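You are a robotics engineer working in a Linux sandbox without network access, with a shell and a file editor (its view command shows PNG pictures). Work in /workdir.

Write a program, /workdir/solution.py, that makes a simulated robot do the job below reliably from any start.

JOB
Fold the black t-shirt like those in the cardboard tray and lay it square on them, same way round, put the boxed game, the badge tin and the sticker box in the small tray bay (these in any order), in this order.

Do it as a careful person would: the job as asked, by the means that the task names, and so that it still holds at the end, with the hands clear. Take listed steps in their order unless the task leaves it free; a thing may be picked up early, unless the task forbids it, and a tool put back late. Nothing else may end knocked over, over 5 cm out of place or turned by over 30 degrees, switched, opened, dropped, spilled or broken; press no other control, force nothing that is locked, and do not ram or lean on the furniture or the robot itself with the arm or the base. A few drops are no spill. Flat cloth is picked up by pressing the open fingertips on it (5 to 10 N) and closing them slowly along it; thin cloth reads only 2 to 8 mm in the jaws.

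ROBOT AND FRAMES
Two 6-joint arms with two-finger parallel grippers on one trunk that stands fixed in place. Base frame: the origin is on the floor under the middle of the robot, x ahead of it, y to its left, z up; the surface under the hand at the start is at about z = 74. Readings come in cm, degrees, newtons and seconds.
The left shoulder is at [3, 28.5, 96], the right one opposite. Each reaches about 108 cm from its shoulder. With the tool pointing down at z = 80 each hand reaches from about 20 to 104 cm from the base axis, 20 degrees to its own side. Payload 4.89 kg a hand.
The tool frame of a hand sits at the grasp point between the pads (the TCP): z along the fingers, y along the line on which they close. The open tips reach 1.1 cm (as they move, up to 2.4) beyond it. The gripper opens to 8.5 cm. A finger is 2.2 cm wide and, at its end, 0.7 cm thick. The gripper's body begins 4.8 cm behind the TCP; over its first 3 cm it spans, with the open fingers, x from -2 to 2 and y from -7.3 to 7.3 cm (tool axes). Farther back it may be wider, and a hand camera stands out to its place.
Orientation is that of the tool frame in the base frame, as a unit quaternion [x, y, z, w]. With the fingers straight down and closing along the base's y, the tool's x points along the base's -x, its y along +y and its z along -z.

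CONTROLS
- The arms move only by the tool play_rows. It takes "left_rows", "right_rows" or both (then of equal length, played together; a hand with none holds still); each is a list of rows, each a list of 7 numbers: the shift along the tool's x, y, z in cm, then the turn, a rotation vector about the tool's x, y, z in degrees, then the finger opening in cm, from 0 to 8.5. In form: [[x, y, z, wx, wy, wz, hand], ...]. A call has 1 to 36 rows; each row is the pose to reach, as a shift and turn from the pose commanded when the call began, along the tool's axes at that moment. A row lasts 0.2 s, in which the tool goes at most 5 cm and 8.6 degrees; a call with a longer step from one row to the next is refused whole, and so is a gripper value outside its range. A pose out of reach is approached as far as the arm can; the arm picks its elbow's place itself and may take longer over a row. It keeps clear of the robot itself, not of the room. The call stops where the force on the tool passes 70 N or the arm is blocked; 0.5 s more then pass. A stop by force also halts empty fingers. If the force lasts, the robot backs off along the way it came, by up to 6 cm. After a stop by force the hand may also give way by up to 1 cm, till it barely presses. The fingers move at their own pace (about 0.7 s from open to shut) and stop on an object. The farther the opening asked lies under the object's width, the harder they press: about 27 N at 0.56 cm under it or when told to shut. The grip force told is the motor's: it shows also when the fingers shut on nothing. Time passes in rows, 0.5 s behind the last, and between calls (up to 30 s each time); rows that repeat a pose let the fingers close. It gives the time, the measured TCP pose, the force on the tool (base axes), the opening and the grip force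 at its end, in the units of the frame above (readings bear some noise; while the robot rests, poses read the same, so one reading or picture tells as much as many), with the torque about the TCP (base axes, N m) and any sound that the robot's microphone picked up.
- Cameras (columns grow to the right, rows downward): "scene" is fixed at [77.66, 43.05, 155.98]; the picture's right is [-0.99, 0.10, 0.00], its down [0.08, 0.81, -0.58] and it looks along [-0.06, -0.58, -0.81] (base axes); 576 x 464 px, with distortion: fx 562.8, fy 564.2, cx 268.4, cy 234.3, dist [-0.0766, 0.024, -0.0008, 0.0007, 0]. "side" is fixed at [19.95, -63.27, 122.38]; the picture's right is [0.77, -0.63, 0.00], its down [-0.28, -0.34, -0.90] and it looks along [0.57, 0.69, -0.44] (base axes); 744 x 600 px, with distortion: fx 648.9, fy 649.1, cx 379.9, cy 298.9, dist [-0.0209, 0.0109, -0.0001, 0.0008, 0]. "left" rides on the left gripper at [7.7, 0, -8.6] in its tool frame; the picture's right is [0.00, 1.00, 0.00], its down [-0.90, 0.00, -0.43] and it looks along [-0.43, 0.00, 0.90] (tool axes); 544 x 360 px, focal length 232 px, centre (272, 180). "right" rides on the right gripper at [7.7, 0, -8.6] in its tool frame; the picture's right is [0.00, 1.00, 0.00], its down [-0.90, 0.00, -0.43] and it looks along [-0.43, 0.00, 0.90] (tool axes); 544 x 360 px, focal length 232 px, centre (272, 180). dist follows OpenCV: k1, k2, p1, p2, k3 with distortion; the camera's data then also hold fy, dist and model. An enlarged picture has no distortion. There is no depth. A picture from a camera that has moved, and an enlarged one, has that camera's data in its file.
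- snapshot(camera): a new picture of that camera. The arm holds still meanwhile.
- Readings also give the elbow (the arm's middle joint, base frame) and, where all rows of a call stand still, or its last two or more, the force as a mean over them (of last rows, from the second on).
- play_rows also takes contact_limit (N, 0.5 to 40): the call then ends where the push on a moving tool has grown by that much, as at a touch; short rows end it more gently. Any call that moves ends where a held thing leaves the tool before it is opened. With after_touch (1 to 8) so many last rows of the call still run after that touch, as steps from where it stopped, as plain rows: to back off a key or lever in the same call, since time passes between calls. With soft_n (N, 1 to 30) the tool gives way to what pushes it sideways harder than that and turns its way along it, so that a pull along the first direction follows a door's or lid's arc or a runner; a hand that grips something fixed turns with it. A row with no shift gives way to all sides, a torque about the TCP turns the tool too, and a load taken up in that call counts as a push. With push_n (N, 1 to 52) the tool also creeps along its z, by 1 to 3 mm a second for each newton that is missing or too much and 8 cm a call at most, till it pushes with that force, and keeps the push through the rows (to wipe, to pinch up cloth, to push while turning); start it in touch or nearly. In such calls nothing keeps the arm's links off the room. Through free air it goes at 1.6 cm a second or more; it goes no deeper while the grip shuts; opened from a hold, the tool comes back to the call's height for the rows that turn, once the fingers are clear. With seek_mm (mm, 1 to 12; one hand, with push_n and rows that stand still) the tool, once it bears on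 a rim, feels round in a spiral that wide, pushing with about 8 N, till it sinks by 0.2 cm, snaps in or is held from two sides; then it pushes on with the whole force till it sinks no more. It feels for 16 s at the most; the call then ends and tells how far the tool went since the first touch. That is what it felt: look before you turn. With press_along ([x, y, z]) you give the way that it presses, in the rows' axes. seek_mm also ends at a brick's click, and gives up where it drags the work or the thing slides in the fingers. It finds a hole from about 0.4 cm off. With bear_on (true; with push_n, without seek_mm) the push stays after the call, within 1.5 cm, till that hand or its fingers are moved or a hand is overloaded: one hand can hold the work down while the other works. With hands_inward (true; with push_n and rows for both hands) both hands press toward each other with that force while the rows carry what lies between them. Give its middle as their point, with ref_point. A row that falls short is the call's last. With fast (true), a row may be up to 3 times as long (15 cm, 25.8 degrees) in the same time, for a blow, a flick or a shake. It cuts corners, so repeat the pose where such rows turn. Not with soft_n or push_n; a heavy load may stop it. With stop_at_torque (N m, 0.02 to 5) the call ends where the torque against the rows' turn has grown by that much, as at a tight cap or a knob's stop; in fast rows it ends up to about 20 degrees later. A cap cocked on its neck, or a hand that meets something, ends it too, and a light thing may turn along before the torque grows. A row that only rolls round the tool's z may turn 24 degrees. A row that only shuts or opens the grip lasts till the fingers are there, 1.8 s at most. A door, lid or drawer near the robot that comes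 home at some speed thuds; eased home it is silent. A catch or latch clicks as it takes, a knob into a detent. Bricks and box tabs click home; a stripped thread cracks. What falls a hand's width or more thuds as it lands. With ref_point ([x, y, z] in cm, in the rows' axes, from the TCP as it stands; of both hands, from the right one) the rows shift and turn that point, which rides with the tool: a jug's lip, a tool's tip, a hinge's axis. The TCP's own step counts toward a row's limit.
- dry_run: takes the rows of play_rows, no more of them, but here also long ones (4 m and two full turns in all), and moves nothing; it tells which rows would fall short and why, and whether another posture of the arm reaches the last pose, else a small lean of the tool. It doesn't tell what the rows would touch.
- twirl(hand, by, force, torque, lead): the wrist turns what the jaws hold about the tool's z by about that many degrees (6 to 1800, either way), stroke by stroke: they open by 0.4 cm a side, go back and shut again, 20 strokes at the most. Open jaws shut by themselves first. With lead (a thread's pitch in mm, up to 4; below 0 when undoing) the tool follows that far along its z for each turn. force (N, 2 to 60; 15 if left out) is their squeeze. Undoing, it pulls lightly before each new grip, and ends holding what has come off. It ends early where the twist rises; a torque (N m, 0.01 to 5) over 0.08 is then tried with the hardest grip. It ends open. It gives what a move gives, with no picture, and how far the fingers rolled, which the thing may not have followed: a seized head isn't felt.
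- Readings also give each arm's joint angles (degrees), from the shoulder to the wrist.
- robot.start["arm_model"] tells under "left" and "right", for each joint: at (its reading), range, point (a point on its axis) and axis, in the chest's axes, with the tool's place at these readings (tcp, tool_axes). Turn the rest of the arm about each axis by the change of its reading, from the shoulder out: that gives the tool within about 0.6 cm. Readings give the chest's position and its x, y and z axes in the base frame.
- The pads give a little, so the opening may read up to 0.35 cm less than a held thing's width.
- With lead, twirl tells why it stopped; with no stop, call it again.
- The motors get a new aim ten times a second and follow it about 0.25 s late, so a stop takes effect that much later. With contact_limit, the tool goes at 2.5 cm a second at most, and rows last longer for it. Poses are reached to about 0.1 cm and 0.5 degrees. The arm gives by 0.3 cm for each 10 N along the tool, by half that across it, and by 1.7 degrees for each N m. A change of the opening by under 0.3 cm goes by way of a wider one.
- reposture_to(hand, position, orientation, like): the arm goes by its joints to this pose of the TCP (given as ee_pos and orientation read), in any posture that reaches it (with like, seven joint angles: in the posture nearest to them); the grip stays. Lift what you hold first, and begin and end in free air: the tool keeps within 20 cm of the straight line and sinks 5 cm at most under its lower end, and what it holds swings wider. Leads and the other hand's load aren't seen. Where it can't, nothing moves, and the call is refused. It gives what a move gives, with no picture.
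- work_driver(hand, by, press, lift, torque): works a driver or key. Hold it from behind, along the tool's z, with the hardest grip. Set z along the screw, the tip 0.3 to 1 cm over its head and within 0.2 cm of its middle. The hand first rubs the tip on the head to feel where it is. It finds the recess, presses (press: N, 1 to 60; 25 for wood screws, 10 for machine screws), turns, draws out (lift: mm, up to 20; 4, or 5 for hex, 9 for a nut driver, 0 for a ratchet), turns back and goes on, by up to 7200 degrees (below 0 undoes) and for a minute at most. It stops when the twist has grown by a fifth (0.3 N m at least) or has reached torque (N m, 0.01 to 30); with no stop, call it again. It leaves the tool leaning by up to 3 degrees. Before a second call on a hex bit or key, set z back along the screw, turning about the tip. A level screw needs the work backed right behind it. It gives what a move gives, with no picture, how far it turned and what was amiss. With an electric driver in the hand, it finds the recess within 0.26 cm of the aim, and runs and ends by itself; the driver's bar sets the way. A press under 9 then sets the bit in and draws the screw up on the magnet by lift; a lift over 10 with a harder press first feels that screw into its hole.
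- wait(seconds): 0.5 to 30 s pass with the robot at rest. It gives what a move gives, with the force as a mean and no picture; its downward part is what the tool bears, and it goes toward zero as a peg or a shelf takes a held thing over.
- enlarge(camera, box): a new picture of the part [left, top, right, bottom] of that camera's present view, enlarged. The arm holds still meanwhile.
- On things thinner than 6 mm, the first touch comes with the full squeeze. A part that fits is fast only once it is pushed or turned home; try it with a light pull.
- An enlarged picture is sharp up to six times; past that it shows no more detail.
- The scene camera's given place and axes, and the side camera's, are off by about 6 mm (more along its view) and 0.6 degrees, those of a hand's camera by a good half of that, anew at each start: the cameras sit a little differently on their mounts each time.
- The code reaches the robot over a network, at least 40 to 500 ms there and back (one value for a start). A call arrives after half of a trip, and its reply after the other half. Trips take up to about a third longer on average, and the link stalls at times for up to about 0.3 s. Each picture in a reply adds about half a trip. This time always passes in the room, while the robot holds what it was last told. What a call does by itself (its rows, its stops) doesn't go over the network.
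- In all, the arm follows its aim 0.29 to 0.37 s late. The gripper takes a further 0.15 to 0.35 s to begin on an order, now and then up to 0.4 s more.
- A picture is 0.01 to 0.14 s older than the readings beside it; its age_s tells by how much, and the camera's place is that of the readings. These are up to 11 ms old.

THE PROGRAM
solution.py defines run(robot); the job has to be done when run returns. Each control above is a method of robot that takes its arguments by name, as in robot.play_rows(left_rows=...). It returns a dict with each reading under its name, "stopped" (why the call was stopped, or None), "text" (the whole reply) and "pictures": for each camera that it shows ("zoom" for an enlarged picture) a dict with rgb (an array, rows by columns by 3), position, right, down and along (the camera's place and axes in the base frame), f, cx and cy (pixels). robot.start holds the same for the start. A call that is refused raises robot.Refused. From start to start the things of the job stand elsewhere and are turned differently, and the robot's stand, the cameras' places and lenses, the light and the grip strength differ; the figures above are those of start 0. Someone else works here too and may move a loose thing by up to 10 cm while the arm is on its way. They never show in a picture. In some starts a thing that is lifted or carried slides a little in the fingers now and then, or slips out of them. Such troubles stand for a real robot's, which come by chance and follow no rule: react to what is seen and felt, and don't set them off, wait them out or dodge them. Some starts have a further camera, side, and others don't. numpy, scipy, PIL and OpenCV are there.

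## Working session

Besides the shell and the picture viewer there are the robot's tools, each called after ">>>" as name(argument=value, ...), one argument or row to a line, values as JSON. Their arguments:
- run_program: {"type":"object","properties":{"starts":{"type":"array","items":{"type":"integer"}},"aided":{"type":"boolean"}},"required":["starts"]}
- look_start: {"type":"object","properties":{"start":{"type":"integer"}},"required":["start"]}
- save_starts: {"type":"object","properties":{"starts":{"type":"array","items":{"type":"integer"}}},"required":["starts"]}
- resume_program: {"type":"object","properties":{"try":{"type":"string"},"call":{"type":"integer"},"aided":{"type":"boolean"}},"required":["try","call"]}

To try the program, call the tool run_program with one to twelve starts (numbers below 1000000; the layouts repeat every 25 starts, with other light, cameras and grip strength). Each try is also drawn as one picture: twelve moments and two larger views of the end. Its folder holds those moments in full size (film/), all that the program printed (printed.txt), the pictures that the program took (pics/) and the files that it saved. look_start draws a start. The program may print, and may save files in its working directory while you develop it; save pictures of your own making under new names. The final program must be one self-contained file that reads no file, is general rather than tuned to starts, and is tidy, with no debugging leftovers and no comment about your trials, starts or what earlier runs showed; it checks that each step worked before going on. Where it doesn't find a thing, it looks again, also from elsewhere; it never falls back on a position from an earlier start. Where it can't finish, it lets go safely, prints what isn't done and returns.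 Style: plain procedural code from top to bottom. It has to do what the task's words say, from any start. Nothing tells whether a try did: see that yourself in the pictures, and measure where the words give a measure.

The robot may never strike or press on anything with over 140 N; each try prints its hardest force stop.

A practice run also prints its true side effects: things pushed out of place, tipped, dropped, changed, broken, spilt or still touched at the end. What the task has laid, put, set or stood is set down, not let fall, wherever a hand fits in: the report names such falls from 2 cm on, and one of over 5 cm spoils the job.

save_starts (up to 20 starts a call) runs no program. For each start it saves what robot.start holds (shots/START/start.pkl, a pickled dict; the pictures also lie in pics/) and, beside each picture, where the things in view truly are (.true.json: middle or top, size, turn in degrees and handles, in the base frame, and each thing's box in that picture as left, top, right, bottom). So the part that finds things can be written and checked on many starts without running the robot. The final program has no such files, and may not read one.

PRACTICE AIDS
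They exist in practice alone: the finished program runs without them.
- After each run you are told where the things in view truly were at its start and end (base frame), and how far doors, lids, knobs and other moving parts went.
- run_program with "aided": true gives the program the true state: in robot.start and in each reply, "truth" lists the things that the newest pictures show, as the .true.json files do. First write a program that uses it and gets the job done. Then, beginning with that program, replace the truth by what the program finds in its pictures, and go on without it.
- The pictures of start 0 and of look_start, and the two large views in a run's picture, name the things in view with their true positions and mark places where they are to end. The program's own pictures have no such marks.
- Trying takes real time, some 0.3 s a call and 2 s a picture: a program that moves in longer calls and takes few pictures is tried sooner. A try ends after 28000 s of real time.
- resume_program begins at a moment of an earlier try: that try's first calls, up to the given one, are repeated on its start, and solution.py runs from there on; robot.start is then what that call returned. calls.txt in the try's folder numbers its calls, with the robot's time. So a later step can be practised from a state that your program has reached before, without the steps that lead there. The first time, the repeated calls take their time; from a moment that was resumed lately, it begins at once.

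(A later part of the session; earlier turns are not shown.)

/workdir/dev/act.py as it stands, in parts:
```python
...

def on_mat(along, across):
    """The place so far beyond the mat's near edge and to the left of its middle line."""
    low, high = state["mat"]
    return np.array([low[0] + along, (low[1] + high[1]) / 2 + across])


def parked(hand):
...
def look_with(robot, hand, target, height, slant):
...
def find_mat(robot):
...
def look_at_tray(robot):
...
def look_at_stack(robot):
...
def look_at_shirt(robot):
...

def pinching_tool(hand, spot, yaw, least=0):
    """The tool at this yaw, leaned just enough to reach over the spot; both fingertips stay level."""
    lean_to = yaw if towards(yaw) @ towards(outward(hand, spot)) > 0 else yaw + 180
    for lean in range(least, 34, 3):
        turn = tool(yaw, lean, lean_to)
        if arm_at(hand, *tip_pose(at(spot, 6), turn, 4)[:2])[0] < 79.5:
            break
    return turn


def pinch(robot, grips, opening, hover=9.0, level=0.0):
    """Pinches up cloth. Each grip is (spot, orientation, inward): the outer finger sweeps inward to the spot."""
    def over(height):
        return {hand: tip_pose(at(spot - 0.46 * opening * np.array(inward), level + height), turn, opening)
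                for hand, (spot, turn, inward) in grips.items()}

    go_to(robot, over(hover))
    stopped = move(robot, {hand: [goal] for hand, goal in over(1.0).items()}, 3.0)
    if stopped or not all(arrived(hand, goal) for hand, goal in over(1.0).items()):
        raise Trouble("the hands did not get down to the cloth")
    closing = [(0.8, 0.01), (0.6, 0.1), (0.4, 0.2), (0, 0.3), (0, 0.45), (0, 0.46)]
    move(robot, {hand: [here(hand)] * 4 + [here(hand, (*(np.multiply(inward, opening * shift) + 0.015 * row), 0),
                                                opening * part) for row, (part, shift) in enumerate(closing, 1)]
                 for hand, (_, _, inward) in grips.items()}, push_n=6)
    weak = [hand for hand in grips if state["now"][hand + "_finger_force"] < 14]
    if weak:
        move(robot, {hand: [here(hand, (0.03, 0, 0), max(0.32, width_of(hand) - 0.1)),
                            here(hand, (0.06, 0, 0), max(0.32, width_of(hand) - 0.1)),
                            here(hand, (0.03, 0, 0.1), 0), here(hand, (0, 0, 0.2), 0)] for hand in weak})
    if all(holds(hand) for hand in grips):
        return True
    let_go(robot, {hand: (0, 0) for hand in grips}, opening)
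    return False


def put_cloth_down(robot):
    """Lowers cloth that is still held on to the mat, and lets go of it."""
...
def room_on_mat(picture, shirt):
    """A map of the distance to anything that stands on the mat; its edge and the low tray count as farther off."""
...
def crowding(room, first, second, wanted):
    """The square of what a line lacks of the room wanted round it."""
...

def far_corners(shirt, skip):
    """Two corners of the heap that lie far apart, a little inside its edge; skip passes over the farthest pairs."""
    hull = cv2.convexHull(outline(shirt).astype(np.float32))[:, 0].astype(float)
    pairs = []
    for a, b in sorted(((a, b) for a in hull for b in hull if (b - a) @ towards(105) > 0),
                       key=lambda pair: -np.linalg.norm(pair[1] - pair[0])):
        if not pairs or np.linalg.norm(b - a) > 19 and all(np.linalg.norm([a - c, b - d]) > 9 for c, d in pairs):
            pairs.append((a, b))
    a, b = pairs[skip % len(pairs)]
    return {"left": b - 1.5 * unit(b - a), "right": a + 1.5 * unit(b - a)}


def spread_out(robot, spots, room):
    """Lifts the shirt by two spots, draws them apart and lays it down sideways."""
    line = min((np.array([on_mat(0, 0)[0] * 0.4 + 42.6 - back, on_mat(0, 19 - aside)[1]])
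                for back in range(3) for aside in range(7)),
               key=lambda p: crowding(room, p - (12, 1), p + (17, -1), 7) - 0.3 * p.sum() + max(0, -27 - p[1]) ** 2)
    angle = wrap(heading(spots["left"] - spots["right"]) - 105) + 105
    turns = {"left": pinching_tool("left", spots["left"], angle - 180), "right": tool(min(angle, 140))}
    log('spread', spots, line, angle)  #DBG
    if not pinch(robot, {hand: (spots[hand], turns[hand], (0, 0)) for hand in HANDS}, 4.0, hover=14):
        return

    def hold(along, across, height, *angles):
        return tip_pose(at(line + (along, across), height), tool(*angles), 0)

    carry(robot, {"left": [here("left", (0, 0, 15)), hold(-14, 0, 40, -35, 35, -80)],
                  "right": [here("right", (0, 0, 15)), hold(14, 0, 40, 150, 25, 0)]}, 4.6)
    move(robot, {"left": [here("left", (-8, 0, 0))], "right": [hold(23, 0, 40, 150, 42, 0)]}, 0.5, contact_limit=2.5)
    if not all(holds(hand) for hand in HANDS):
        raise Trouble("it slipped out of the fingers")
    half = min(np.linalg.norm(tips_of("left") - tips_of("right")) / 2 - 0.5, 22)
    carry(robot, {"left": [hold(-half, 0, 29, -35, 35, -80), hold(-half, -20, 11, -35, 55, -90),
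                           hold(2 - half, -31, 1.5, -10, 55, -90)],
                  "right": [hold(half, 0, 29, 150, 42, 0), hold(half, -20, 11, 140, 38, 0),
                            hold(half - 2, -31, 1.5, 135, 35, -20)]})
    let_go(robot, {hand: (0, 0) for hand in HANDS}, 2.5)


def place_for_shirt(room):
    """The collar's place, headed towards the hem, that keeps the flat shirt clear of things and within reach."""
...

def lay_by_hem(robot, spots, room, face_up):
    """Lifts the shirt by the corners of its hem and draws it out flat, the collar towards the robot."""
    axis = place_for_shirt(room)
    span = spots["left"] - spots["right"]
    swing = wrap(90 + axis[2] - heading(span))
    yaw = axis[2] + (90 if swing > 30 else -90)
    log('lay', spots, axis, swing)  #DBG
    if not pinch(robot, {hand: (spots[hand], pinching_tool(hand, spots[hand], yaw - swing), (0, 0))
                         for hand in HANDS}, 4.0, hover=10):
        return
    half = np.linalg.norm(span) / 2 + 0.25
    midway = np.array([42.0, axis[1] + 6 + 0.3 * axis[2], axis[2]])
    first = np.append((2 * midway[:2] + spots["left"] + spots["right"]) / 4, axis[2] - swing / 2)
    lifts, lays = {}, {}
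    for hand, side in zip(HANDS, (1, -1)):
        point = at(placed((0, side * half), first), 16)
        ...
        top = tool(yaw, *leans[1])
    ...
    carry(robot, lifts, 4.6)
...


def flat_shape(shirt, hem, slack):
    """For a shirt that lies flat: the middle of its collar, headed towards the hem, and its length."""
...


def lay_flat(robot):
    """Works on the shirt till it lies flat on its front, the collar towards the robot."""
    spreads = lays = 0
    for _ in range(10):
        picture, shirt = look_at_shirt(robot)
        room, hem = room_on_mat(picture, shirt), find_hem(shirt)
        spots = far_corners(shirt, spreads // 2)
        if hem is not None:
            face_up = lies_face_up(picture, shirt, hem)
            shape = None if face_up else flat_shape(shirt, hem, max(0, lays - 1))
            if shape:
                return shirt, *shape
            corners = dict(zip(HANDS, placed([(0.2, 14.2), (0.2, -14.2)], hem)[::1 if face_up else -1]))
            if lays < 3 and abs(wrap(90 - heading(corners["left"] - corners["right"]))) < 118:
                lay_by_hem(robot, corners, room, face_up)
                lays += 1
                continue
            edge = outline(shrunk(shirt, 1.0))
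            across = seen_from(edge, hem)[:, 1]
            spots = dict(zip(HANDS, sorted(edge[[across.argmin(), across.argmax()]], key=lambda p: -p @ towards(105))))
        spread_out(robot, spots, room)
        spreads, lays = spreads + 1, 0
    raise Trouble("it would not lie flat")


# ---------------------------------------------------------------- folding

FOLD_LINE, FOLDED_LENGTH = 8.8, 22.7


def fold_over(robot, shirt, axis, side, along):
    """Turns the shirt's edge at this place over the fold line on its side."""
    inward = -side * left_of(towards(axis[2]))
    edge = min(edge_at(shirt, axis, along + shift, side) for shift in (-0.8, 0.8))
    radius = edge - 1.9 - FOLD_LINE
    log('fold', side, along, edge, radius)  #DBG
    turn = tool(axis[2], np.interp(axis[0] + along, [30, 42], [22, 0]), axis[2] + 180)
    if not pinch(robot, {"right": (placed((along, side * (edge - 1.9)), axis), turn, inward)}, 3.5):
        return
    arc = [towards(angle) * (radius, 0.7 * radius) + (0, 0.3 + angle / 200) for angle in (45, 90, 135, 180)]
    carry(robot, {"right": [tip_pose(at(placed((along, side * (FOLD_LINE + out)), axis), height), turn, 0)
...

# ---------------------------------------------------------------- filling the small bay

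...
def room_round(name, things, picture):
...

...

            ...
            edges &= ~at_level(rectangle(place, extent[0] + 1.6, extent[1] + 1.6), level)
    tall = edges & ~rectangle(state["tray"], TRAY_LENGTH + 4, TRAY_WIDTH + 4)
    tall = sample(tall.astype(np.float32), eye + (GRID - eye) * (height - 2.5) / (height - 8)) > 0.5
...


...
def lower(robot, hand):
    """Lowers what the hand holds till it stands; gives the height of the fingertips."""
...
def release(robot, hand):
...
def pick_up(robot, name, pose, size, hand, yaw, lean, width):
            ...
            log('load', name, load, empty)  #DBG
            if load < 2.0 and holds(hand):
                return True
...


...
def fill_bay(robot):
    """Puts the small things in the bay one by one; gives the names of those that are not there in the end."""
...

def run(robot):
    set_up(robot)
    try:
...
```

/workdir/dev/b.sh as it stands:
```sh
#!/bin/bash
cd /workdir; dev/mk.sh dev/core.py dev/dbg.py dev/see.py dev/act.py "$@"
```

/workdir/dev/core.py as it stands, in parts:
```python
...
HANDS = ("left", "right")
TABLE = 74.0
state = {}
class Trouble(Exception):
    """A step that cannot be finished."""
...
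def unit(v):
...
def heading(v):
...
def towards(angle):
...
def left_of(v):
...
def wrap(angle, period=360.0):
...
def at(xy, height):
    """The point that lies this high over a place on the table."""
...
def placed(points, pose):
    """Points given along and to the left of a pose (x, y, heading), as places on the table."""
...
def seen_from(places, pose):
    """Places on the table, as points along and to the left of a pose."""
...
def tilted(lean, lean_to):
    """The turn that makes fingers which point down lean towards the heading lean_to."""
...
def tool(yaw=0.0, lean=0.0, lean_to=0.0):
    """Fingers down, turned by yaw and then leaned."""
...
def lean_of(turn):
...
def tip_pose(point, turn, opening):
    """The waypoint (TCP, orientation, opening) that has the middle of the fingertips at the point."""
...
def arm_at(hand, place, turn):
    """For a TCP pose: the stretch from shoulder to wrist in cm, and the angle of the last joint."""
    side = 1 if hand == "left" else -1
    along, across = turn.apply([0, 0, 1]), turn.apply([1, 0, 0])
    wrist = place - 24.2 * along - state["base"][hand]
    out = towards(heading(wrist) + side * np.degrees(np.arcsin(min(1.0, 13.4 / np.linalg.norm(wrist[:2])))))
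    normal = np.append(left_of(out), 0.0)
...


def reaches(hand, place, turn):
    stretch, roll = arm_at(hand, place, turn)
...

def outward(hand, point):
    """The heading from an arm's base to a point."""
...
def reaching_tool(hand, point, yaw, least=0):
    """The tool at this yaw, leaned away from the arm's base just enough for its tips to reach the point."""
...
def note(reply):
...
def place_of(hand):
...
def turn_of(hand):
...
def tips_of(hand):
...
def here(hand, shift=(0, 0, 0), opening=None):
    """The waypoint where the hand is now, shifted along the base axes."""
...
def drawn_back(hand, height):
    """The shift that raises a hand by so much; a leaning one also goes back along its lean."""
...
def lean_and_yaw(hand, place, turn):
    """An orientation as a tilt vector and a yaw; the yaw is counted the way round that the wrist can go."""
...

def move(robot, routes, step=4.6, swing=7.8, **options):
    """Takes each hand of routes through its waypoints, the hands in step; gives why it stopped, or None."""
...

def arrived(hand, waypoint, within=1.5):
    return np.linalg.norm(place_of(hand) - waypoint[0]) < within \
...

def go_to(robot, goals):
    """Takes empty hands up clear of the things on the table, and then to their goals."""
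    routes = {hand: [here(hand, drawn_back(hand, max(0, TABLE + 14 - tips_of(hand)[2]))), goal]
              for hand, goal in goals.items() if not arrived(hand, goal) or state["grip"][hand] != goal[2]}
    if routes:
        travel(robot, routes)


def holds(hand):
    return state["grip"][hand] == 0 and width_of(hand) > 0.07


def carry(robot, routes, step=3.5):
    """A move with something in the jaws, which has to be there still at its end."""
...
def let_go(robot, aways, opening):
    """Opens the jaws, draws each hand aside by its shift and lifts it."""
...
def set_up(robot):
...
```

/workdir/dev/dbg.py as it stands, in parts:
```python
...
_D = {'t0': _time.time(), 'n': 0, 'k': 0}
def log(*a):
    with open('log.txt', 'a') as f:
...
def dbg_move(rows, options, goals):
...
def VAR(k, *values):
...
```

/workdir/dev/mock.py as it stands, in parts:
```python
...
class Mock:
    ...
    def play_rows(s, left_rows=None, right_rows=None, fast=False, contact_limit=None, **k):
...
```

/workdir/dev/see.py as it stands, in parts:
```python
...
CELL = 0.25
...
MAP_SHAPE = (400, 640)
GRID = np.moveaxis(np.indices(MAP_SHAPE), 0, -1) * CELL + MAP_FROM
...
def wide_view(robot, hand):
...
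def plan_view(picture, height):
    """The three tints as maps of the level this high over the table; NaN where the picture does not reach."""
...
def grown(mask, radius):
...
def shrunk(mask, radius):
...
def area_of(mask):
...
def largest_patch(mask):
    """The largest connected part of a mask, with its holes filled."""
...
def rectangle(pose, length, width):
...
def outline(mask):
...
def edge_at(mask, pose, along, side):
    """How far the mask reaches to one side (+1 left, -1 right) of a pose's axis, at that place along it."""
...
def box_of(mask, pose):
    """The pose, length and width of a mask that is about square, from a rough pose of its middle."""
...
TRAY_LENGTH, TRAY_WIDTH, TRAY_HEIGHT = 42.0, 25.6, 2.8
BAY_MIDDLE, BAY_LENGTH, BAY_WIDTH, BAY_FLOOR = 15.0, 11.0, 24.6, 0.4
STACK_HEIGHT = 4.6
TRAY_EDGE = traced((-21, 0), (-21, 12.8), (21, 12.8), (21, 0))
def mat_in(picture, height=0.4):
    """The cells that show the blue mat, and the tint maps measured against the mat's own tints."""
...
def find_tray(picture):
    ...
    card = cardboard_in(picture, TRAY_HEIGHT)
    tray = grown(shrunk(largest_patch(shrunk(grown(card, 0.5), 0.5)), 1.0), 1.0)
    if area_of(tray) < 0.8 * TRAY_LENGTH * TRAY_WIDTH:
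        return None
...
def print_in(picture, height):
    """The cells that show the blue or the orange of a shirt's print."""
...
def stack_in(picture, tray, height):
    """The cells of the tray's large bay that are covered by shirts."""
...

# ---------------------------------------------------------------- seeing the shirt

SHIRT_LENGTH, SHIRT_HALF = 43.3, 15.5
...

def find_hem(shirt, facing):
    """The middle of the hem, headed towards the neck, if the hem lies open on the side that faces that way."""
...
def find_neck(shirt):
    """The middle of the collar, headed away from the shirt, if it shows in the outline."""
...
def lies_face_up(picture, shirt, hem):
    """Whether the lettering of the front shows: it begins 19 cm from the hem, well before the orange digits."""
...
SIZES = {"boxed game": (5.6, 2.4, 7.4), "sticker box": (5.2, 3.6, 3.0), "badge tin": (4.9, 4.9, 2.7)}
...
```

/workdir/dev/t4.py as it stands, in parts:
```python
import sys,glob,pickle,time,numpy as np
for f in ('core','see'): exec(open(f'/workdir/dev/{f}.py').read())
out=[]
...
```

View /workdir/view/out.png

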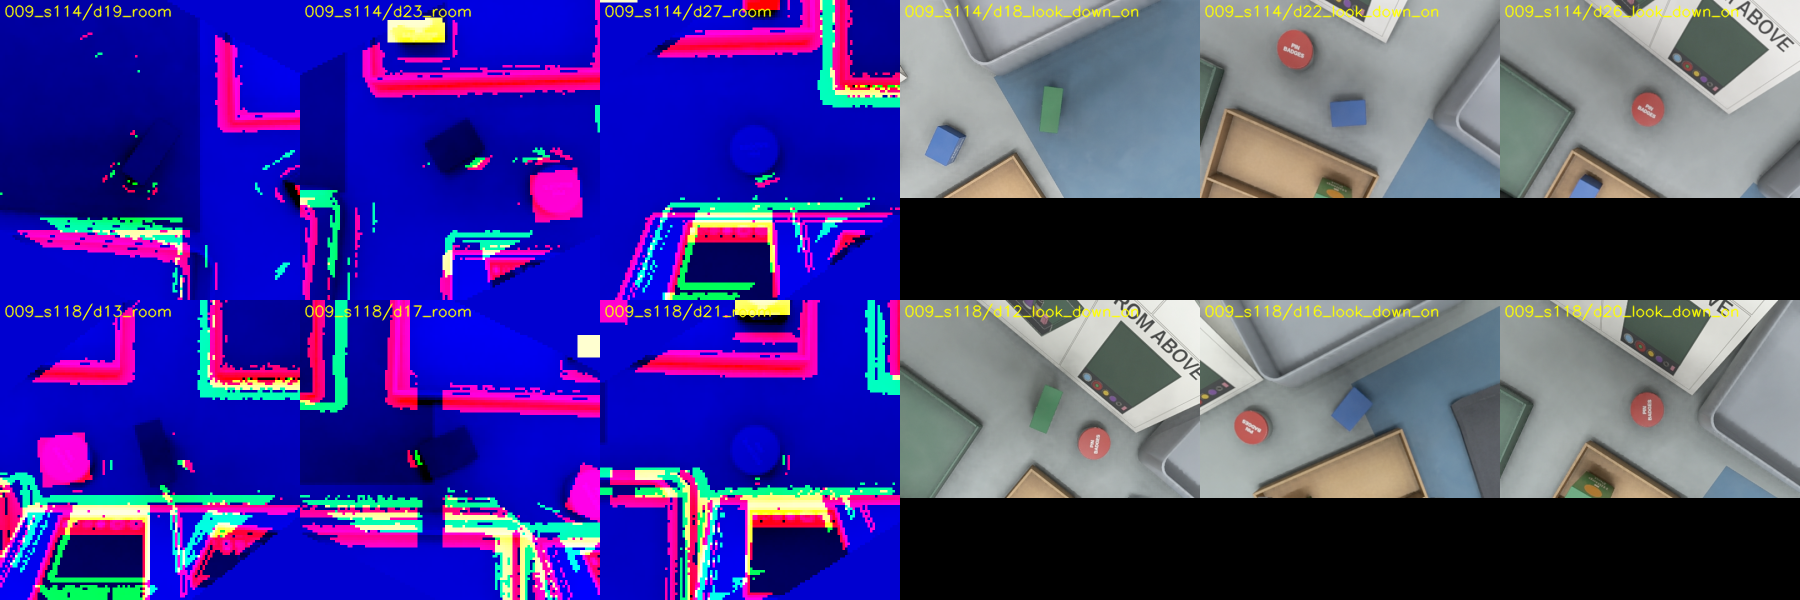

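```bash
cd /workdir && python3 - <<'EOF'
def sub(s, a, b, new):
    i=s.index(a); j=s.index(b,i); return s[:i]+new+s[j:]
# ---------------- core
s=open('dev/core.py').read()
s=sub(s,'def move(robot','def arrived(','''def poses_along(routes, step, swing):
    """For each hand, the poses that lead through its waypoints in such steps of way and turn, the hands in step."""
    poses = {hand: [] for hand in routes}
    last = {hand: here(hand) for hand in routes}
    for leg in zip(*routes.values()):
        goal = dict(zip(routes, leg))
        angles = {hand: (lean_and_yaw(hand, *last[hand][:2]), lean_and_yaw(hand, *goal[hand][:2])) for hand in routes}
        count = 1
        for hand, (first, second) in angles.items():
            count = max(count, np.linalg.norm(goal[hand][0] - last[hand][0]) / step,
                        1.1 * np.degrees(np.linalg.norm(second - first)) / swing)
        count = int(np.ceil(count))
        for hand, (first, second) in angles.items():
            for part in np.arange(1, count + 1) / count:
                mix = first + part * (second - first)
                poses[hand].append((last[hand][0] + part * (goal[hand][0] - last[hand][0]),
                                    Rot.from_rotvec(mix[:3]) * tool(np.degrees(mix[3])), goal[hand][2]))
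        last = goal
    return poses


def rows_for(hand, poses):
    back = turn_of(hand).inv()
    return [[*map(float, back.apply(place - place_of(hand))), *map(float, (back * turn).as_rotvec(degrees=True)),
             float(opening)] for place, turn, opening in poses]


def move(robot, routes, step=4.6, swing=7.8, **options):
    """Takes each hand of routes through its waypoints; gives why it stopped, or None."""
    poses = poses_along(routes, step, swing)
    for begin in range(0, max(map(len, poses.values())), 36):
        rows = {hand + "_rows": rows_for(hand, poses[hand][begin:begin + 36]) for hand in routes}
        state["grip"].update({hand: rows[hand + "_rows"][-1][6] for hand in routes})
        stopped = note(robot.play_rows(**rows, **options))["stopped"]
        dbg_move(rows, options, {h: poses[h][begin:begin + 36][-1] for h in routes})  #DBG
        if stopped:
            return stopped
    return None


def travel(robot, routes):
    """A brisk move of empty hands through free air."""
    return move(robot, routes, step=9.0, swing=18.0, fast=True)


def within_reach(robot, routes):
    rows = {hand + "_rows": rows_for(hand, poses[:36]) for hand, poses in poses_along(routes, 12.0, 24.0).items()}
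    log('dry', robot.dry_run(**rows)["text"][:200])  #DBG
    return "fall short" not in robot.dry_run(**rows)["text"]


''')
s=sub(s,'def go_to(robot','def holds(','''def go_to(robot, goals):
    """Takes empty hands up clear of the table's things and to their goals; one by one if they hinder each other."""
    routes = {hand: [here(hand, drawn_back(hand, max(0, TABLE + 14 - tips_of(hand)[2]))), goal]
              for hand, goal in goals.items() if not arrived(hand, goal) or state["grip"][hand] != goal[2]}
    if routes:
        travel(robot, routes)
    for hand in 2 * list(routes):
        if not arrived(hand, goals[hand], 4.0) and tips_of(hand)[2] > TABLE + 9:
            travel(robot, {hand: [goals[hand]]})


''')
s=sub(s,'def reaches(hand','def outward(','')
open('dev/core.py','w').write(s)

# ---------------- see
s=open('dev/see.py').read()
s=s.replace('''    tray = grown(shrunk(largest_patch(shrunk(grown(card, 0.5), 0.5)), 1.0), 1.0)
''','''    covered = "tray" in state and rectangle(state["tray"], TRAY_LENGTH, TRAY_WIDTH) \\
        & (plan_view(picture, TRAY_HEIGHT)[2] < -0.6)
    tray = grown(shrunk(largest_patch(shrunk(grown(card | covered, 0.5), 0.5)), 1.0), 1.0)
''')
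s=s.replace('''def find_hem(shirt, facing):''','''def has_moved(picture, shirt):
    """Whether the picture shows bare mat where the shirt was."""
    mat = mat_in(picture)[0]
    log('bare', mat is not None and area_of(shrunk(mat, 1.0) & shrunk(shirt, 1.0)))  #DBG
    return mat is not None and area_of(shrunk(mat, 1.0) & shrunk(shirt, 1.0)) > 15


def find_hem(shirt, facing):''')
s=s.replace('''# ---------------------------------------------------------------- seeing the shirt
''','''def lies_square(picture, tray, stack):
    """Whether the top shirt keeps to the outline of the others and has its print up and the same way round."""
    pile = stack_in(picture, tray, STACK_HEIGHT + 0.4)
    printed = shrunk(pile, 1.0) & print_in(picture, STACK_HEIGHT + 1.5)
    beyond = pile & ~rectangle(stack, STACK_LENGTH + 3, STACK_WIDTH + 3)
    log('end', stack, *box_of(pile, stack), area_of(beyond), area_of(printed), seen_from(GRID[printed], stack).mean(axis=0))  #DBG
    return area_of(beyond) < 45 and area_of(printed) > 25 and seen_from(GRID[printed], stack)[:, 0].mean() < 0


# ---------------------------------------------------------------- seeing the shirt
''')
s=s.replace("STACK_HEIGHT = 4.6","STACK_LENGTH, STACK_WIDTH, STACK_HEIGHT = 22.9, 18.9, 4.6")
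open('dev/see.py','w').write(s)

# ---------------- act
s=open('dev/act.py').read()
s=sub(s,'def pinching_tool(','    stopped = move(robot, {hand: [goal] for','''def pinching_tool(hand, spot, yaw, least=0):
    """The tool at this yaw, leaned just enough for the arm to work at the spot; both fingertips stay level."""
    def stretch(turn, height):
        return arm_at(hand, *tip_pose(at(spot, height), turn, 4)[:2])[0]

    outwards = towards(yaw) @ towards(outward(hand, spot)) > 0
    lean_to = yaw if outwards == (stretch(tool(yaw), 0) > 18.5) else yaw + 180
    for lean in range(least, 34, 3):
        turn = tool(yaw, lean, lean_to)
        if stretch(turn, 0) > 18.5 and stretch(turn, 6) < 79.5:
            break
    return turn


def pinch(robot, shirt, grips, opening, hover=9.0, level=0.0):
    """Pinches up cloth. Each grip is (spot, orientation, inward): the outer finger sweeps inward to the spot."""
    def over(height):
        return {hand: tip_pose(at(spot - 0.46 * opening * np.array(inward), level + height), turn, opening)
                for hand, (spot, turn, inward) in grips.items()}

    go_to(robot, over(hover))
    if any(has_moved(wide_view(robot, hand), shirt) for hand in grips):
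        return False
''')
s=sub(s,'def far_corners(','    def hold(along','''def corner_pairs(shirt, neck):
    """Pairs of corners to lift the shirt by, the left one first: its sleeves, then any two that lie far apart."""
    edge = outline(shirt)
    hull = cv2.convexHull(edge.astype(np.float32))[:, 0].astype(float)
    candidates = sorted(itertools.combinations(hull, 2), key=lambda pair: -np.linalg.norm(pair[1] - pair[0]))
    if neck is not None:
        upper = edge[seen_from(edge, neck)[:, 0] > -20]
        across = seen_from(upper, neck)[:, 1]
        candidates.insert(0, upper[[across.argmin(), across.argmax()]])
    pairs = []
    for pair in candidates:
        pair = np.array(sorted(pair, key=lambda corner: -corner @ towards(105)))
        if np.linalg.norm(pair[0] - pair[1]) > 19 and all(np.linalg.norm(pair - other) > 9 for other in pairs):
            pairs.append(pair)
    return pairs


def grips_on(robot, pairs):
    """Grips just inside the first pair of corners that both hands can reach together, or None."""
    for left, right in pairs:
        angle, inset = wrap(heading(left - right) - 105) + 105, 1.5 * unit(right - left)
        grips = {}
        for hand, spot, best in (("left", left + inset, angle - 180), ("right", right - inset, angle)):
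            yaws = np.clip(best + np.arange(-80, 81, 20), *((-120, -10) if hand == "left" else (20, 140)))
            yaw = min(yaws, key=lambda yaw: lean_of(pinching_tool(hand, spot, yaw)) + 0.2 * abs(yaw - best))
            grips[hand] = (spot, pinching_tool(hand, spot, yaw), (0, 0))
        if within_reach(robot, {hand: [tip_pose(at(spot, height), turn, 4.0) for height in (9, 1)]
                                for hand, (spot, turn, _) in grips.items()}):
            return grips
    return None


def bring_to_middle(robot, shirt, level=0.0):
    """Lifts the shirt with one hand and lays it down loosely in the middle of the mat."""
    edge = outline(shrunk(shirt, 3.0))
    spot = edge[np.linalg.norm(edge - on_mat(24, 0), axis=1).argmin()]
    go_to(robot, {"left": parked("left")})
    if pinch(robot, shirt, {"right": (spot, pinching_tool("right", spot, 0), (0, 0))}, 5.0, level=level):
        carry(robot, {"right": [tip_pose(at(spot, 46), reaching_tool("right", at(spot, 46), 0), 0)] * 3})
        put_cloth_down(robot)


def spread_out(robot, shirt, grips, room):
    """Lifts the shirt by two corners, draws them apart and lays it down sideways; tells whether it got hold."""
    line = min((np.array([on_mat(0, 0)[0] * 0.4 + 42.6 - back, on_mat(0, 19 - aside)[1]])
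                for back in range(3) for aside in range(7)),
               key=lambda p: crowding(room, p - (12, 1), p + (17, -1), 7) - 0.3 * p.sum() + max(0, -27 - p[1]) ** 2)
    span = grips["left"][0] - grips["right"][0]
    swing = (np.linalg.norm(span) * towards(max(100, heading(span) % 360)) - span) / 2
    log('spread', grips["left"][0], grips["right"][0], line, heading(span), lean_of(grips["left"][1]), lean_of(grips["right"][1]))  #DBG
    if not pinch(robot, shirt, grips, 4.0, hover=14):
        return False

''')
s=s.replace('''[here("left", (0, 0, 15)), hold(-14''','''[here("left", (*swing, 15)), hold(-14''').replace('''[here("right", (0, 0, 15)), hold(14''','''[here("right", (*-swing, 15)), hold(14''')
s=s.replace('''    let_go(robot, {hand: (0, 0) for hand in HANDS}, 2.5)
''','''    let_go(robot, {hand: (0, 0) for hand in HANDS}, 2.5)
    return True
''')
s=sub(s,'def lay_by_hem(','def flat_shape(','''def hem_spots(shirt, hem, face_up, depth):
    """Where each hand takes the hem: clear of the side seam, beside which a finger would wedge between the layers."""
    body = np.append(placed((8, 0), hem), hem[2] + 90)
    spots = []
    for side in (1, -1) if face_up else (-1, 1):
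        across = side * (edge_at(shirt, hem, 2.0, side) - 2.4)
        spots.append(placed((8 - edge_at(shirt, body, across, 1) + depth, across), hem))
    return dict(zip(HANDS, spots))


def lay_by_hem(robot, shirt, spots, room, face_up):
    """Lifts the shirt by its hem and draws it out flat, the collar towards the robot; tells whether it got hold."""
    axis = place_for_shirt(room)
    span = spots["left"] - spots["right"]
    swing = wrap(90 + axis[2] - heading(span))
    yaw = axis[2] + (90 if swing > 30 else -90)
    log('lay', spots["left"], spots["right"], np.linalg.norm(span), axis, swing)  #DBG
    grips = {hand: (spots[hand], pinching_tool(hand, spots[hand], yaw - swing), (0, 0)) for hand in HANDS}
    if not pinch(robot, shirt, grips, 4.0, hover=10):
        return False
    half = np.linalg.norm(span) / 2 + 0.25
    midway = np.array([42.0, axis[1] + 6 + 0.3 * axis[2], axis[2]])
    first = np.append((2 * midway[:2] + spots["left"] + spots["right"]) / 4, axis[2] - swing / 2)
    leans = {"left": [(10, -70), (25, -110), (15, -70)], "right": [(15, 200), (42, 205), (20, 200)]}

    def hold(hand, pose, along, height, stage=None):
        point = at(placed((along, SIDES[hand] * half), pose), height)
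        return tip_pose(point, reaching_tool(hand, point + (0, 0, 2), yaw + pose[2] - axis[2]) if stage is None
                        else tool(yaw, *leans[hand][stage]), 0)

    carry(robot, {hand: [hold(hand, first, 0, 16), hold(hand, midway, 0, 32, 0)] + [hold(hand, axis, 0, 48, 1)] * 4
                  for hand in HANDS}, 4.6)
    if half < SHIRT_HALF - 2.9:
        half = SHIRT_HALF - 2.2
        move(robot, {hand: [hold(hand, axis, 0, 48, 1)] for hand in HANDS}, 0.3, contact_limit=1.8)
        half = np.linalg.norm(tips_of("left") - tips_of("right")) / 2
    carry(robot, {hand: [hold(hand, axis, 0, 40, 1), hold(hand, axis, 20, 21, 2), hold(hand, axis, 38, 5),
                         hold(hand, axis, 42.8, 0.9)] for hand in HANDS})
    let_go(robot, {hand: (2.0 if face_up else 1.0) * towards(axis[2]) for hand in HANDS}, 3.0)
    return True


''')
s=sub(s,'def lay_flat(','# ---------------------------------------------------------------- filling','''def lay_flat(robot):
    """Works on the shirt till it lies flat on its front, the collar towards the robot."""
    hem_side, lays, misses = None, 0, 0
    for _ in range(12):
        picture, shirt = look_at_shirt(robot)
        room = room_on_mat(picture, shirt)
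        hem = None if hem_side is None else find_hem(shirt, hem_side)
        face_up = hem is not None and lies_face_up(picture, shirt, hem)
        laid = hem is not None and hem_side == AHEAD and not face_up
        shape = laid and flat_shape(shirt, hem, min(2, lays - 1))
        if shape:
            return shirt, *shape
        if misses < 3 and (hem is not None and hem_side == LEFT or laid and lays % 2):
            done = lay_by_hem(robot, shirt, hem_spots(shirt, hem, face_up, 0.3 + 0.7 * misses), room, face_up)
            hem_side, lays = (AHEAD, lays + 1) if done else (hem_side, lays)
        else:
            neck = find_neck(shirt)
            if neck is None and hem_side == AHEAD:
                neck = np.array([GRID[shirt][:, 0].min(), GRID[shirt][:, 1].mean(), 180])
            pairs = corner_pairs(shirt, neck)
            if neck is None and hem_side == LEFT:
                pairs = [pair for pair in pairs if abs(wrap(heading(pair[0] - pair[1]), 180)) > 25]
            grips = grips_on(robot, pairs[misses // 2:][:8])
            if grips is None:
                bring_to_middle(robot, shirt)
            done = grips is None or spread_out(robot, shirt, grips, room)
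            hem_side = LEFT if grips and done else None
        misses = 0 if done else misses + 1
    raise Trouble("it would not lie flat")


# ---------------------------------------------------------------- folding

FOLD_LINE, FOLDED_LENGTH = 8.3, 22.7


def fold_over(robot, shirt, axis, side, along, end=None, slide=0.0, beyond=0.0):
    """Turns the shirt's edge at this place over the fold line on its side, or to the given end; gives the new mask."""
    inward = -side * left_of(towards(axis[2]))
    begin = np.array([along, min(edge_at(shirt, axis, along + shift, side) for shift in (-0.8, 0.8)) - 1.9])
    end = np.array(end or (along + slide, 2 * FOLD_LINE - begin[1]))
    log('fold', side, begin, end)  #DBG
    turn = tool(axis[2], np.interp(axis[0] + along, [30, 42], [22, 0]), axis[2] + 180)
    if pinch(robot, shirt, {"right": (placed(begin * (1, side), axis), turn, inward)}, 3.5):
        far = end - (0, beyond)
        rise = 0.35 * np.linalg.norm(far - begin)
        arc = [(begin + part * (far - begin), height) for part, height in
               ((0.15, 0.7 * rise + 0.5), (0.5, rise + 0.8), (0.85, 0.7 * rise + 1), (1, 2.5 if beyond else 1.2))]
        if beyond:
            arc += [((far + end) / 2, 3.5), (end + (0, 0.7), 2.5), (end, 1.2)]
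        carry(robot, {"right": [tip_pose(at(placed(point * (1, side), axis), height), turn, 0)
                                for point, height in arc]}, 2.5)
        let_go(robot, {"right": 1.5 * inward}, 2.5)
    return look_at_shirt(robot)[1]


def fold_sides(robot, shirt, axis, length):
    """Folds both sides on to the back: by the hem's corner, by the sleeve, then wherever cloth still stands out."""
    places = np.arange(4.0, length - 1.5)
    for side in (-1, 1):
        mode = VAR(10 + side, 'hem', 'over', 'slide', 'hem')
        if mode == 'hem':
            shirt = fold_over(robot, shirt, axis, side, length - 2.5, slide=-2.0)
        shirt = fold_over(robot, shirt, axis, side, 11.5, slide=-1.5 * (mode == 'slide'), beyond=5.0 * (mode == 'over'))
        for goes_left in (3, 2, 1, 0):
            edges = np.array([edge_at(shirt, axis, place, side) for place in places])
            log('edges', edges[::4])  #DBG
            if edges.max() < FOLD_LINE + 2.6 or not goes_left:
                break
            along = places[edges.argmax()]
            ear = along > 30 and edges.max() > edges[edges.argmax() - 12] + 2.3
            corner = (length - 2.5, 2 * FOLD_LINE - SHIRT_HALF + 1.9)
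            shirt = fold_over(robot, shirt, axis, side, along, corner if ear else None)
        if edges.max() > FOLD_LINE + 4.5 or edges[:-3].min() < FOLD_LINE - 3.5:
            raise Trouble("a side would not stay folded")
    return shirt


def pinch_far_end(robot, shirt, pose, depth, tilt=0.0):
    """Pinches up both corners of the shirt's far end; gives the spots held, as seen from the pose, or None."""
    def end_at(across):
        return edge_at(shirt, pose + (0, 0, 90), across, -1)

    left, right = (edge_at(shirt, pose, end_at(4 * side) - 3.5, side) for side in (1, -1))
    middle, half = (left - right) / 2, max(6.6, (left + right) / 2 - 2.0)
    spots, grips = {}, {}
    for hand, side in SIDES.items():
        across, end = middle + side * half, end_at(middle + side * (half - 1))
        corner = placed((end - depth, across), pose)
        yaw = pose[2] - side * (90 if lean_of(pinching_tool(hand, corner, pose[2] - 90 * side)) < 7 else 62)
        turn = pinching_tool(hand, corner, yaw, 3)
        spots[hand] = np.array([end - depth - lean_of(turn) / 30, across])
        grips[hand] = (placed(spots[hand], pose), tilted(tilt, pose[2] + 180) * turn, towards(yaw - 90 * side))
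        log('far end', hand, end, left, right, spots[hand], lean_of(turn))  #DBG
    return spots if pinch(robot, shirt, grips, depth + 2.2, hover=7) else None


def fold_in_half(robot, shirt, axis):
    """Takes the hem over to the shoulders."""
    for depth in (2.5, 3.2, 3.9):
        spots = pinch_far_end(robot, shirt, axis, depth)
        if spots:
            break
        shirt = look_at_shirt(robot)[1]
    else:
        raise Trouble("the hem could not be picked up")
    shift = np.mean([side * edge_at(shirt, axis, along, side) for along in (6, 9, 12) for side in (1, -1)]) \\
        - np.mean([spot[1] for spot in spots.values()])
    cramped = float(np.interp(axis[0], [24, 36], [1.0, 0.2]))
    routes = {hand: [] for hand in HANDS}
    for hand, lean, lean_to in zip(HANDS, (30, 32), (200, 170)):
        way = np.array([2 * FOLDED_LENGTH + 1.2 - 2 * spots[hand][0], shift])
        last = tool(axis[2] - 90 * SIDES[hand], cramped * lean, axis[2] + lean_to)
        change = (last * turn_of(hand).inv()).as_rotvec()
        for part, height in ((0.12, 6.5), (0.33, 12), (0.55, 14), (0.82, 9), (1.0, 2.0)):
            point = at(placed(spots[hand] + part * way, axis), height)
            routes[hand].append(tip_pose(point, Rot.from_rotvec(part * change) * turn_of(hand), 0))
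    carry(robot, routes, 3.0)
    let_go(robot, {hand: -2.5 * towards(axis[2]) for hand in HANDS}, 3.0)


def lay_on_stack(robot, angle, stack):
    """Lifts the folded shirt by its fold and lays it on the others collar first, which turns its front up."""
    for depth in (VAR(6, 2.7, 3.2), 3.3, 3.8):
        shirt = look_at_shirt(robot)[1]
        pose, length, width = box_of(shirt, np.append(GRID[shirt].mean(axis=0), angle))
        log('packet', pose, length, width, area_of(shirt))  #DBG
        if not (19 < length < 27 and 14.5 < width < 23):
            raise Trouble("the fold did not come out square")
        spots = pinch_far_end(robot, shirt, pose, depth, 8)
        if spots:
            break
    else:
        raise Trouble("the folded shirt could not be picked up")
    hang = length / 2 + np.mean([spot[0] for spot in spots.values()])

    def route(where, flip, steps):
        routes = {hand: [] for hand in HANDS}
        for hand, (ahead, height, lean) in itertools.product(HANDS, steps):
            point = at(placed(spots[hand] * (flip, 1) + (ahead, 0), where), height)
            turn = tilted(lean, where[2]) * reaching_tool(hand, point, where[2] - 90 * SIDES[hand], 3)
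            routes[hand].append(tip_pose(point, turn, 0))
        return routes

    lift = route(pose, 1, [(0, 6, 0), (-2, hang + 9, 0)])
    over = route(stack, -1, [(hang + 2, hang + 9, 0)] * 4)
    carry(robot, {hand: lift[hand] + over[hand] for hand in HANDS})
    dbg_snap(robot, 'hang')  #DBG
    lean = VAR(8, 0, 20)
    carry(robot, route(stack, -1, [(hang + 2, STACK_HEIGHT + hang + 1, 0), (hang - 1, STACK_HEIGHT + hang - 4, 0),
                                   (11, STACK_HEIGHT + 11, lean / 2), (4, STACK_HEIGHT + 5, lean),
                                   (-0.6, STACK_HEIGHT + 1.3, lean)]), 2.5)
    let_go(robot, {hand: -1.5 * towards(stack[2]) for hand in HANDS}, 3.5)


def fold_shirt(robot):
    """Folds the shirt and lays it on the others; begins again if it slips or does not come out neat."""
    for goes_left in (2, 1, 0):
        try:
            shirt, axis, length = lay_flat(robot)
            fold_in_half(robot, fold_sides(robot, shirt, axis, length), axis)
            stack = look_at_stack(robot)
            lay_on_stack(robot, axis[2], stack)
            picture = look_with(robot, "left", stack[:2], 43, 6)
            dbg_snap(robot, 'end')  #DBG
            if lies_square(picture, state["tray"], stack):
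                return
            if goes_left:
                bring_to_middle(robot, rectangle(stack, 10, 10), STACK_HEIGHT + 2)
            raise Trouble("it did not come to lie square on the others")
        except Trouble as trouble:  #DBG
            log('TROUBLE', trouble)  #DBG
            put_cloth_down(robot)  #DBG
            if not goes_left or state["now"]["t"] > CAP: raise  #DBG
        except Trouble:
            put_cloth_down(robot)
            if not goes_left:
                raise


''')
s=s.replace('''    tall = edges & ~rectangle(state["tray"], TRAY_LENGTH + 4''','''    _, labels, stats, _ = cv2.connectedComponentsWithStats(edges.astype(np.uint8))
    edges &= stats[labels, 2:4].max(axis=2) * CELL > 3.5
    tall = edges & ~rectangle(state["tray"], TRAY_LENGTH + 4''')
s=s.replace("load < 2.0 and","load < 2.4 and")
s=s[:s.index('def run(robot):')]+'''def stand_clear(robot):
    """Sets down whatever is still held, and raises the open hands."""
    for hand in HANDS:
        if holds(hand):
            lower(robot, hand)
            release(robot, hand)
    go_to(robot, {hand: here(hand, (0, 0, max(0, TABLE + 25 - tips_of(hand)[2])), 8.5) for hand in HANDS})


def run(robot):
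    set_up(robot)
    undone = ["the t-shirt folded and laid on the others"] + [f"the {name} put in the small bay" for name in SIZES]
    try:
        find_mat(robot)
        look_at_tray(robot)
        fold_shirt(robot)
        undone.pop(0)
        look_at_tray(robot)
        undone = [f"the {name} put in the small bay" for name in fill_bay(robot)]
    except (Trouble, robot.Refused) as trouble:
        print("Stopped:", trouble)
    stand_clear(robot)
    if undone:
        print("Not done:", "; ".join(undone))
'''
open('dev/act.py','w').write(s)
s=open('dev/core.py').read()
s=s.replace('''TABLE = 74.0''','''SIDES = {"left": 1, "right": -1}
AHEAD, LEFT = 0, 90
TABLE = 74.0''').replace('''    side = 1 if hand == "left" else -1
    along, across''','''    along, across''').replace("heading(wrist) + side * np","heading(wrist) + SIDES[hand] * np")
open('dev/core.py','w').write(s)
s=open('dev/dbg.py').read()
s=s.replace("def log(*a):","CAP = 100\ndef log(*a):",1)
open('dev/dbg.py','w').write(s)
s=open('dev/mock.py').read()
s+='''    def dry_run(s,**rows):
        r,h,v=s.r,getattr(s,'hist',[]),s.verbose; s.verbose=False; s.play_rows(fast=True,**rows); nm,w,d=s.hist[-1]; s.r,s.hist,s.verbose=r,h,v
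        return {'text':'fall short' if w[0]<2.5 or any(x[0]<15.5 or x[1]>81.3 for x in d.values()) else 'ok'}
'''
open('dev/mock.py','w').write(s)
EOF
dev/b.sh; python3 -m pyflakes solution.py 2>&1 | head
cat > dev/t2.py <<'EOF'
# kinematic dry run of the cloth steps with synthetic masks
import sys,os,pickle; sys.path.insert(0,'/workdir/dev'); os.chdir('/workdir')
from mock import Mock
exec(open('/workdir/solution.py').read())
os.makedirs('/tmp/m',exist_ok=True); os.chdir('/tmp/m'); open('log.txt','w')
dbg_snap=lambda *a,**k:None; has_moved=lambda *a:False; view=wide_view=lambda *a:None
def report(r,*a):
    print(*a,r.r['t'])
    for nm,w,d in r.hist:
        if w[0]<3.5 or any(v[0]<17 or v[1]>80.5 or v[2]>168 for v in d.values()): print('   ',nm,w,{h[0]:np.round(v).astype(int).tolist() for h,v in d.items()})
def fresh():
    r=Mock(0); r.verbose=False; set_up(r); state['mat']=np.array([off+(26,-68),off+(82,-11.4)]); state['tray']=stack+(6,0,0); look_at_shirt(r); return r
for off,col,st in [((-5,5),(21,-34,0),(37,6,0)),((-5,5),(21.5,-41,9),(38,9,0)),((-5,-5),(23,-44,6),(38,-6,0)),((0,-5),(27,-49,3),(44,-2,-10)),((5,15),(33,-25,0),(53,20,4)),((0,10),(27,-29,3),(45,6,12))]:
  off=np.array(off); stack=np.array(st,float); place_for_shirt=lambda room:np.array(col,float); room=np.full(MAP_SHAPE,20.)
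  axis=np.array(col,float); P=lambda a:np.append(placed((a,0),axis),axis[2]); strip=rectangle(P(22),43,16.6); shirt_in=lambda *a:rectangle(P(11.5),22,17)
  if 'rec' in sys.argv:
    y=max(-27,-20.7+off[1])-31; x=53+0.4*off[0]
    for pair in [[(x+9,y+27),(x-20,y)],[(x-10,y+26),(x+20,y)],[(x-21,y+25),(x+21,y+25)],placed([(12,21),(12,-21)],axis)]:
        r=fresh(); g=grips_on(r,[np.array(pair,float)])
        if g: spread_out(r,None,g,room)
        report(r,off,np.round(pair).tolist(),g and [round(lean_of(v[1])) for v in g.values()])
    r=fresh(); lay_by_hem(r,None,dict(zip(HANDS,placed([(43,13),(43,-13)],axis))),room,0); report(r,'relay')
    r=fresh(); bring_to_middle(r,rectangle(stack,10,10),6.6); report(r,'bring')
    continue
  for up in (0,1):
    r=fresh(); spread_out(r,None,grips_on(r,[np.array([off+(42.3,-20.7),off+(54.7,-42.3)])]),room); look_at_shirt(r)
    c=[off*(0.4,1)+(37,-23.),off*(0.4,1)+(63.2,-22.)] if not up else [off*(0.4,1)+(65,-21.),off*(0.4,1)+(38.8,-22.)]
    if 'narrow' in sys.argv: c=[c[0]+2*unit(c[1]-c[0])-(0,4*(1-up)),c[1]-2*unit(c[1]-c[0])-(0,4*up)]
    lay_by_hem(r,None,dict(zip(HANDS,c)),room,up); look_at_shirt(r)
    if not up:
        flat=rectangle(P(22),43,31)|rectangle(P(11),8,42)
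        for sd in (1,-1): fold_over(r,flat,axis,sd,41); fold_over(r,flat,axis,sd,11.5,slide=-1.5,beyond=5)
        fold_in_half(r,strip,axis); lay_on_stack(r,axis[2],stack)
    report(r,off,col,up)
EOF
python3 dev/t2.py; echo NARROW; python3 dev/t2.py narrow | grep -E "^\[|lay_by|pinch"
```

```text
python3.13: No module named pyflakes
[-5  5] (21, -34, 0) 0 136.8
[-5  5] (21, -34, 0) 1 46.6
[-5  5] (21.5, -41, 9) 0 137.4
    travel<go_to (3.3, 'w3', 'w2', 8) {'l': [46, 71, 29], 'r': [32, 70, 118]}
    pinch<pinch_far_end (3.3, 'w3', 'w2', 0) {'l': [70, 71, 29], 'r': [30, 31, 118]}
    pinch<pinch_far_end (3.1, 'w2', 'w2', 8) {'l': [70, 70, 29], 'r': [28, 30, 119]}
    carry<lay_on_stack (3.4, 'w3', 'w2', 0) {'l': [51, 75, 75], 'r': [24, 60, 128]}
    carry<lay_on_stack (5.5, 'w3', 'w3', 0) {'l': [17, 50, 75], 'r': [34, 59, 58]}
    let_go<lay_on_stack (5.7, 'w3', 'w3', 0) {'l': [16, 19, 58], 'r': [34, 35, 37]}
[-5  5] (21.5, -41, 9) 1 46.8
[-5 -5] (23, -44, 6) 0 136.4
    travel<go_to (3.1, 'w3', 'w2', 7) {'l': [50, 76, 32], 'r': [33, 70, 120]}
    pinch<pinch_far_end (3.1, 'w3', 'w2', 0) {'l': [75, 76, 32], 'r': [32, 32, 120]}
    pinch<pinch_far_end (2.9, 'w2', 'w2', 8) {'l': [74, 75, 32], 'r': [29, 32, 121]}
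    carry<lay_on_stack (3.2, 'w3', 'w2', 0) {'l': [58, 78, 60], 'r': [26, 52, 130]}
[-5 -5] (23, -44, 6) 1 46.6
[ 0 -5] (27, -49, 3) 0 137.4
    pinch<pinch_far_end (3.2, 'w3', 'w2', 8) {'l': [79, 79, 6], 'r': [35, 37, 124]}
    carry<lay_on_stack (3.4, 'w3', 'w2', 0) {'l': [62, 79, 75], 'r': [31, 56, 131]}
[ 0 -5] (27, -49, 3) 1 46.6
[ 5 15] (33, -25, 0) 0 136.8
[ 5 15] (33, -25, 0) 1 46.2
    travel<go_to (12.0, 'cam', 'w3', 0) {'l': [53, 81, 118], 'r': [62, 76, 98]}
[ 0 10] (27, -29, 3) 0 136.4
[ 0 10] (27, -29, 3) 1 46.4
NARROW
[-5  5] (21, -34, 0) 0 139.2
    carry<lay_by_hem (2.9, 'w2', 'w1', 2) {'l': [58, 66, 59], 'r': [43, 55, 80]}
[-5  5] (21, -34, 0) 1 48.2
[-5  5] (21.5, -41, 9) 0 139.6
    carry<lay_by_hem (3.1, 'w2', 'w1', 1) {'l': [60, 71, 59], 'r': [43, 55, 65]}
    pinch<pinch_far_end (3.3, 'w3', 'w2', 0) {'l': [70, 71, 29], 'r': [30, 31, 118]}
    pinch<pinch_far_end (3.1, 'w2', 'w2', 8) {'l': [70, 70, 29], 'r': [28, 30, 119]}
[-5  5] (21.5, -41, 9) 1 48.6
[-5 -5] (23, -44, 6) 0 138.6
    carry<lay_by_hem (2.6, 'w2', 'w1', 2) {'l': [66, 73, 63], 'r': [42, 55, 63]}
    pinch<pinch_far_end (3.1, 'w3', 'w2', 0) {'l': [75, 76, 32], 'r': [32, 32, 120]}
    pinch<pinch_far_end (2.9, 'w2', 'w2', 8) {'l': [74, 75, 32], 'r': [29, 32, 121]}
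[-5 -5] (23, -44, 6) 1 48.4
[ 0 -5] (27, -49, 3) 0 139.8
    carry<lay_by_hem (2.5, 'w2', 'w1', 2) {'l': [69, 78, 62], 'r': [43, 57, 58]}
    pinch<pinch_far_end (3.2, 'w3', 'w2', 8) {'l': [79, 79, 6], 'r': [35, 37, 124]}
[ 0 -5] (27, -49, 3) 1 48.4
[ 5 15] (33, -25, 0) 0 139.2
[ 5 15] (33, -25, 0) 1 47.8
[ 0 10] (27, -29, 3) 0 138.8
    carry<lay_by_hem (3.4, 'w3', 'w2', 1) {'l': [54, 64, 55], 'r': [45, 59, 87]}
[ 0 10] (27, -29, 3) 1 48.2
```

```bash
cd /workdir && python3 dev/t2.py rec
```

```text
[-5  5] [[60.0, -20.0], [31.0, -47.0]] [0, 15] 24.8
[-5  5] [[41.0, -21.0], [71.0, -47.0]] [0, 0] 23.2
[-5  5] [[30.0, -22.0], [72.0, -22.0]] [0, 0] 22.8
[-5  5] [[33.0, -13.0], [33.0, -55.0]] [0, 9] 23.2
relay 19.8
bring 20.4
[-5  5] [[60.0, -20.0], [31.0, -47.0]] [0, 15] 24.8
[-5  5] [[41.0, -21.0], [71.0, -47.0]] [0, 0] 23.2
[-5  5] [[30.0, -22.0], [72.0, -22.0]] [0, 0] 22.8
[-5  5] [[30.0, -18.0], [37.0, -60.0]] [0, 0] 23.6
relay 19.8
bring 20.6
[-5 -5] [[60.0, -30.0], [31.0, -57.0]] [3, 6] 25.4
[-5 -5] [[41.0, -31.0], [71.0, -57.0]] [0, 0] 23.2
[-5 -5] [[30.0, -32.0], [72.0, -32.0]] None 2.0
[-5 -5] [[33.0, -22.0], [37.0, -64.0]] [0, 0] 23.0
relay 19.8
bring 20.2
[ 0 -5] [[62.0, -30.0], [33.0, -57.0]] [9, 0] 24.8
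    travel<go_to (24.6, 'el', 'up', 8) {'l': [53, 81, 78], 'r': [26, 72, 94]}
[ 0 -5] [[43.0, -31.0], [73.0, -57.0]] [0, 0] 23.2
[ 0 -5] [[32.0, -32.0], [74.0, -32.0]] [0, 0] 22.8
    travel<go_to (1.5, 'w2', 'up', 9) {'l': [52, 70, 50], 'r': [58, 72, 143]}
    pinch<spread_out (2.0, 'w1', 'up', 0) {'l': [68, 69, 50], 'r': [56, 58, 143]}
    carry<spread_out (1.3, 'w1', 'up', 3) {'l': [61, 70, 50], 'r': [56, 60, 147]}
[ 0 -5] [[38.0, -27.0], [40.0, -69.0]] [0, 0] 23.4
relay 20.0
bring 20.4
[ 5 15] [[64.0, -10.0], [35.0, -37.0]] [0, 3] 24.6
[ 5 15] [[45.0, -11.0], [75.0, -37.0]] [0, 0] 23.0
[ 5 15] [[34.0, -12.0], [76.0, -12.0]] [0, 0] 22.6
[ 5 15] [[45.0, -4.0], [45.0, -46.0]] [0, 0] 22.8
relay 20.0
bring 20.4
[ 0 10] [[62.0, -15.0], [33.0, -42.0]] [0, 9] 24.8
[ 0 10] [[43.0, -16.0], [73.0, -42.0]] [0, 0] 23.2
[ 0 10] [[32.0, -17.0], [74.0, -17.0]] [0, 0] 22.8
[ 0 10] [[38.0, -7.0], [40.0, -49.0]] [0, 0] 23.0
relay 19.6
bring 20.0
```

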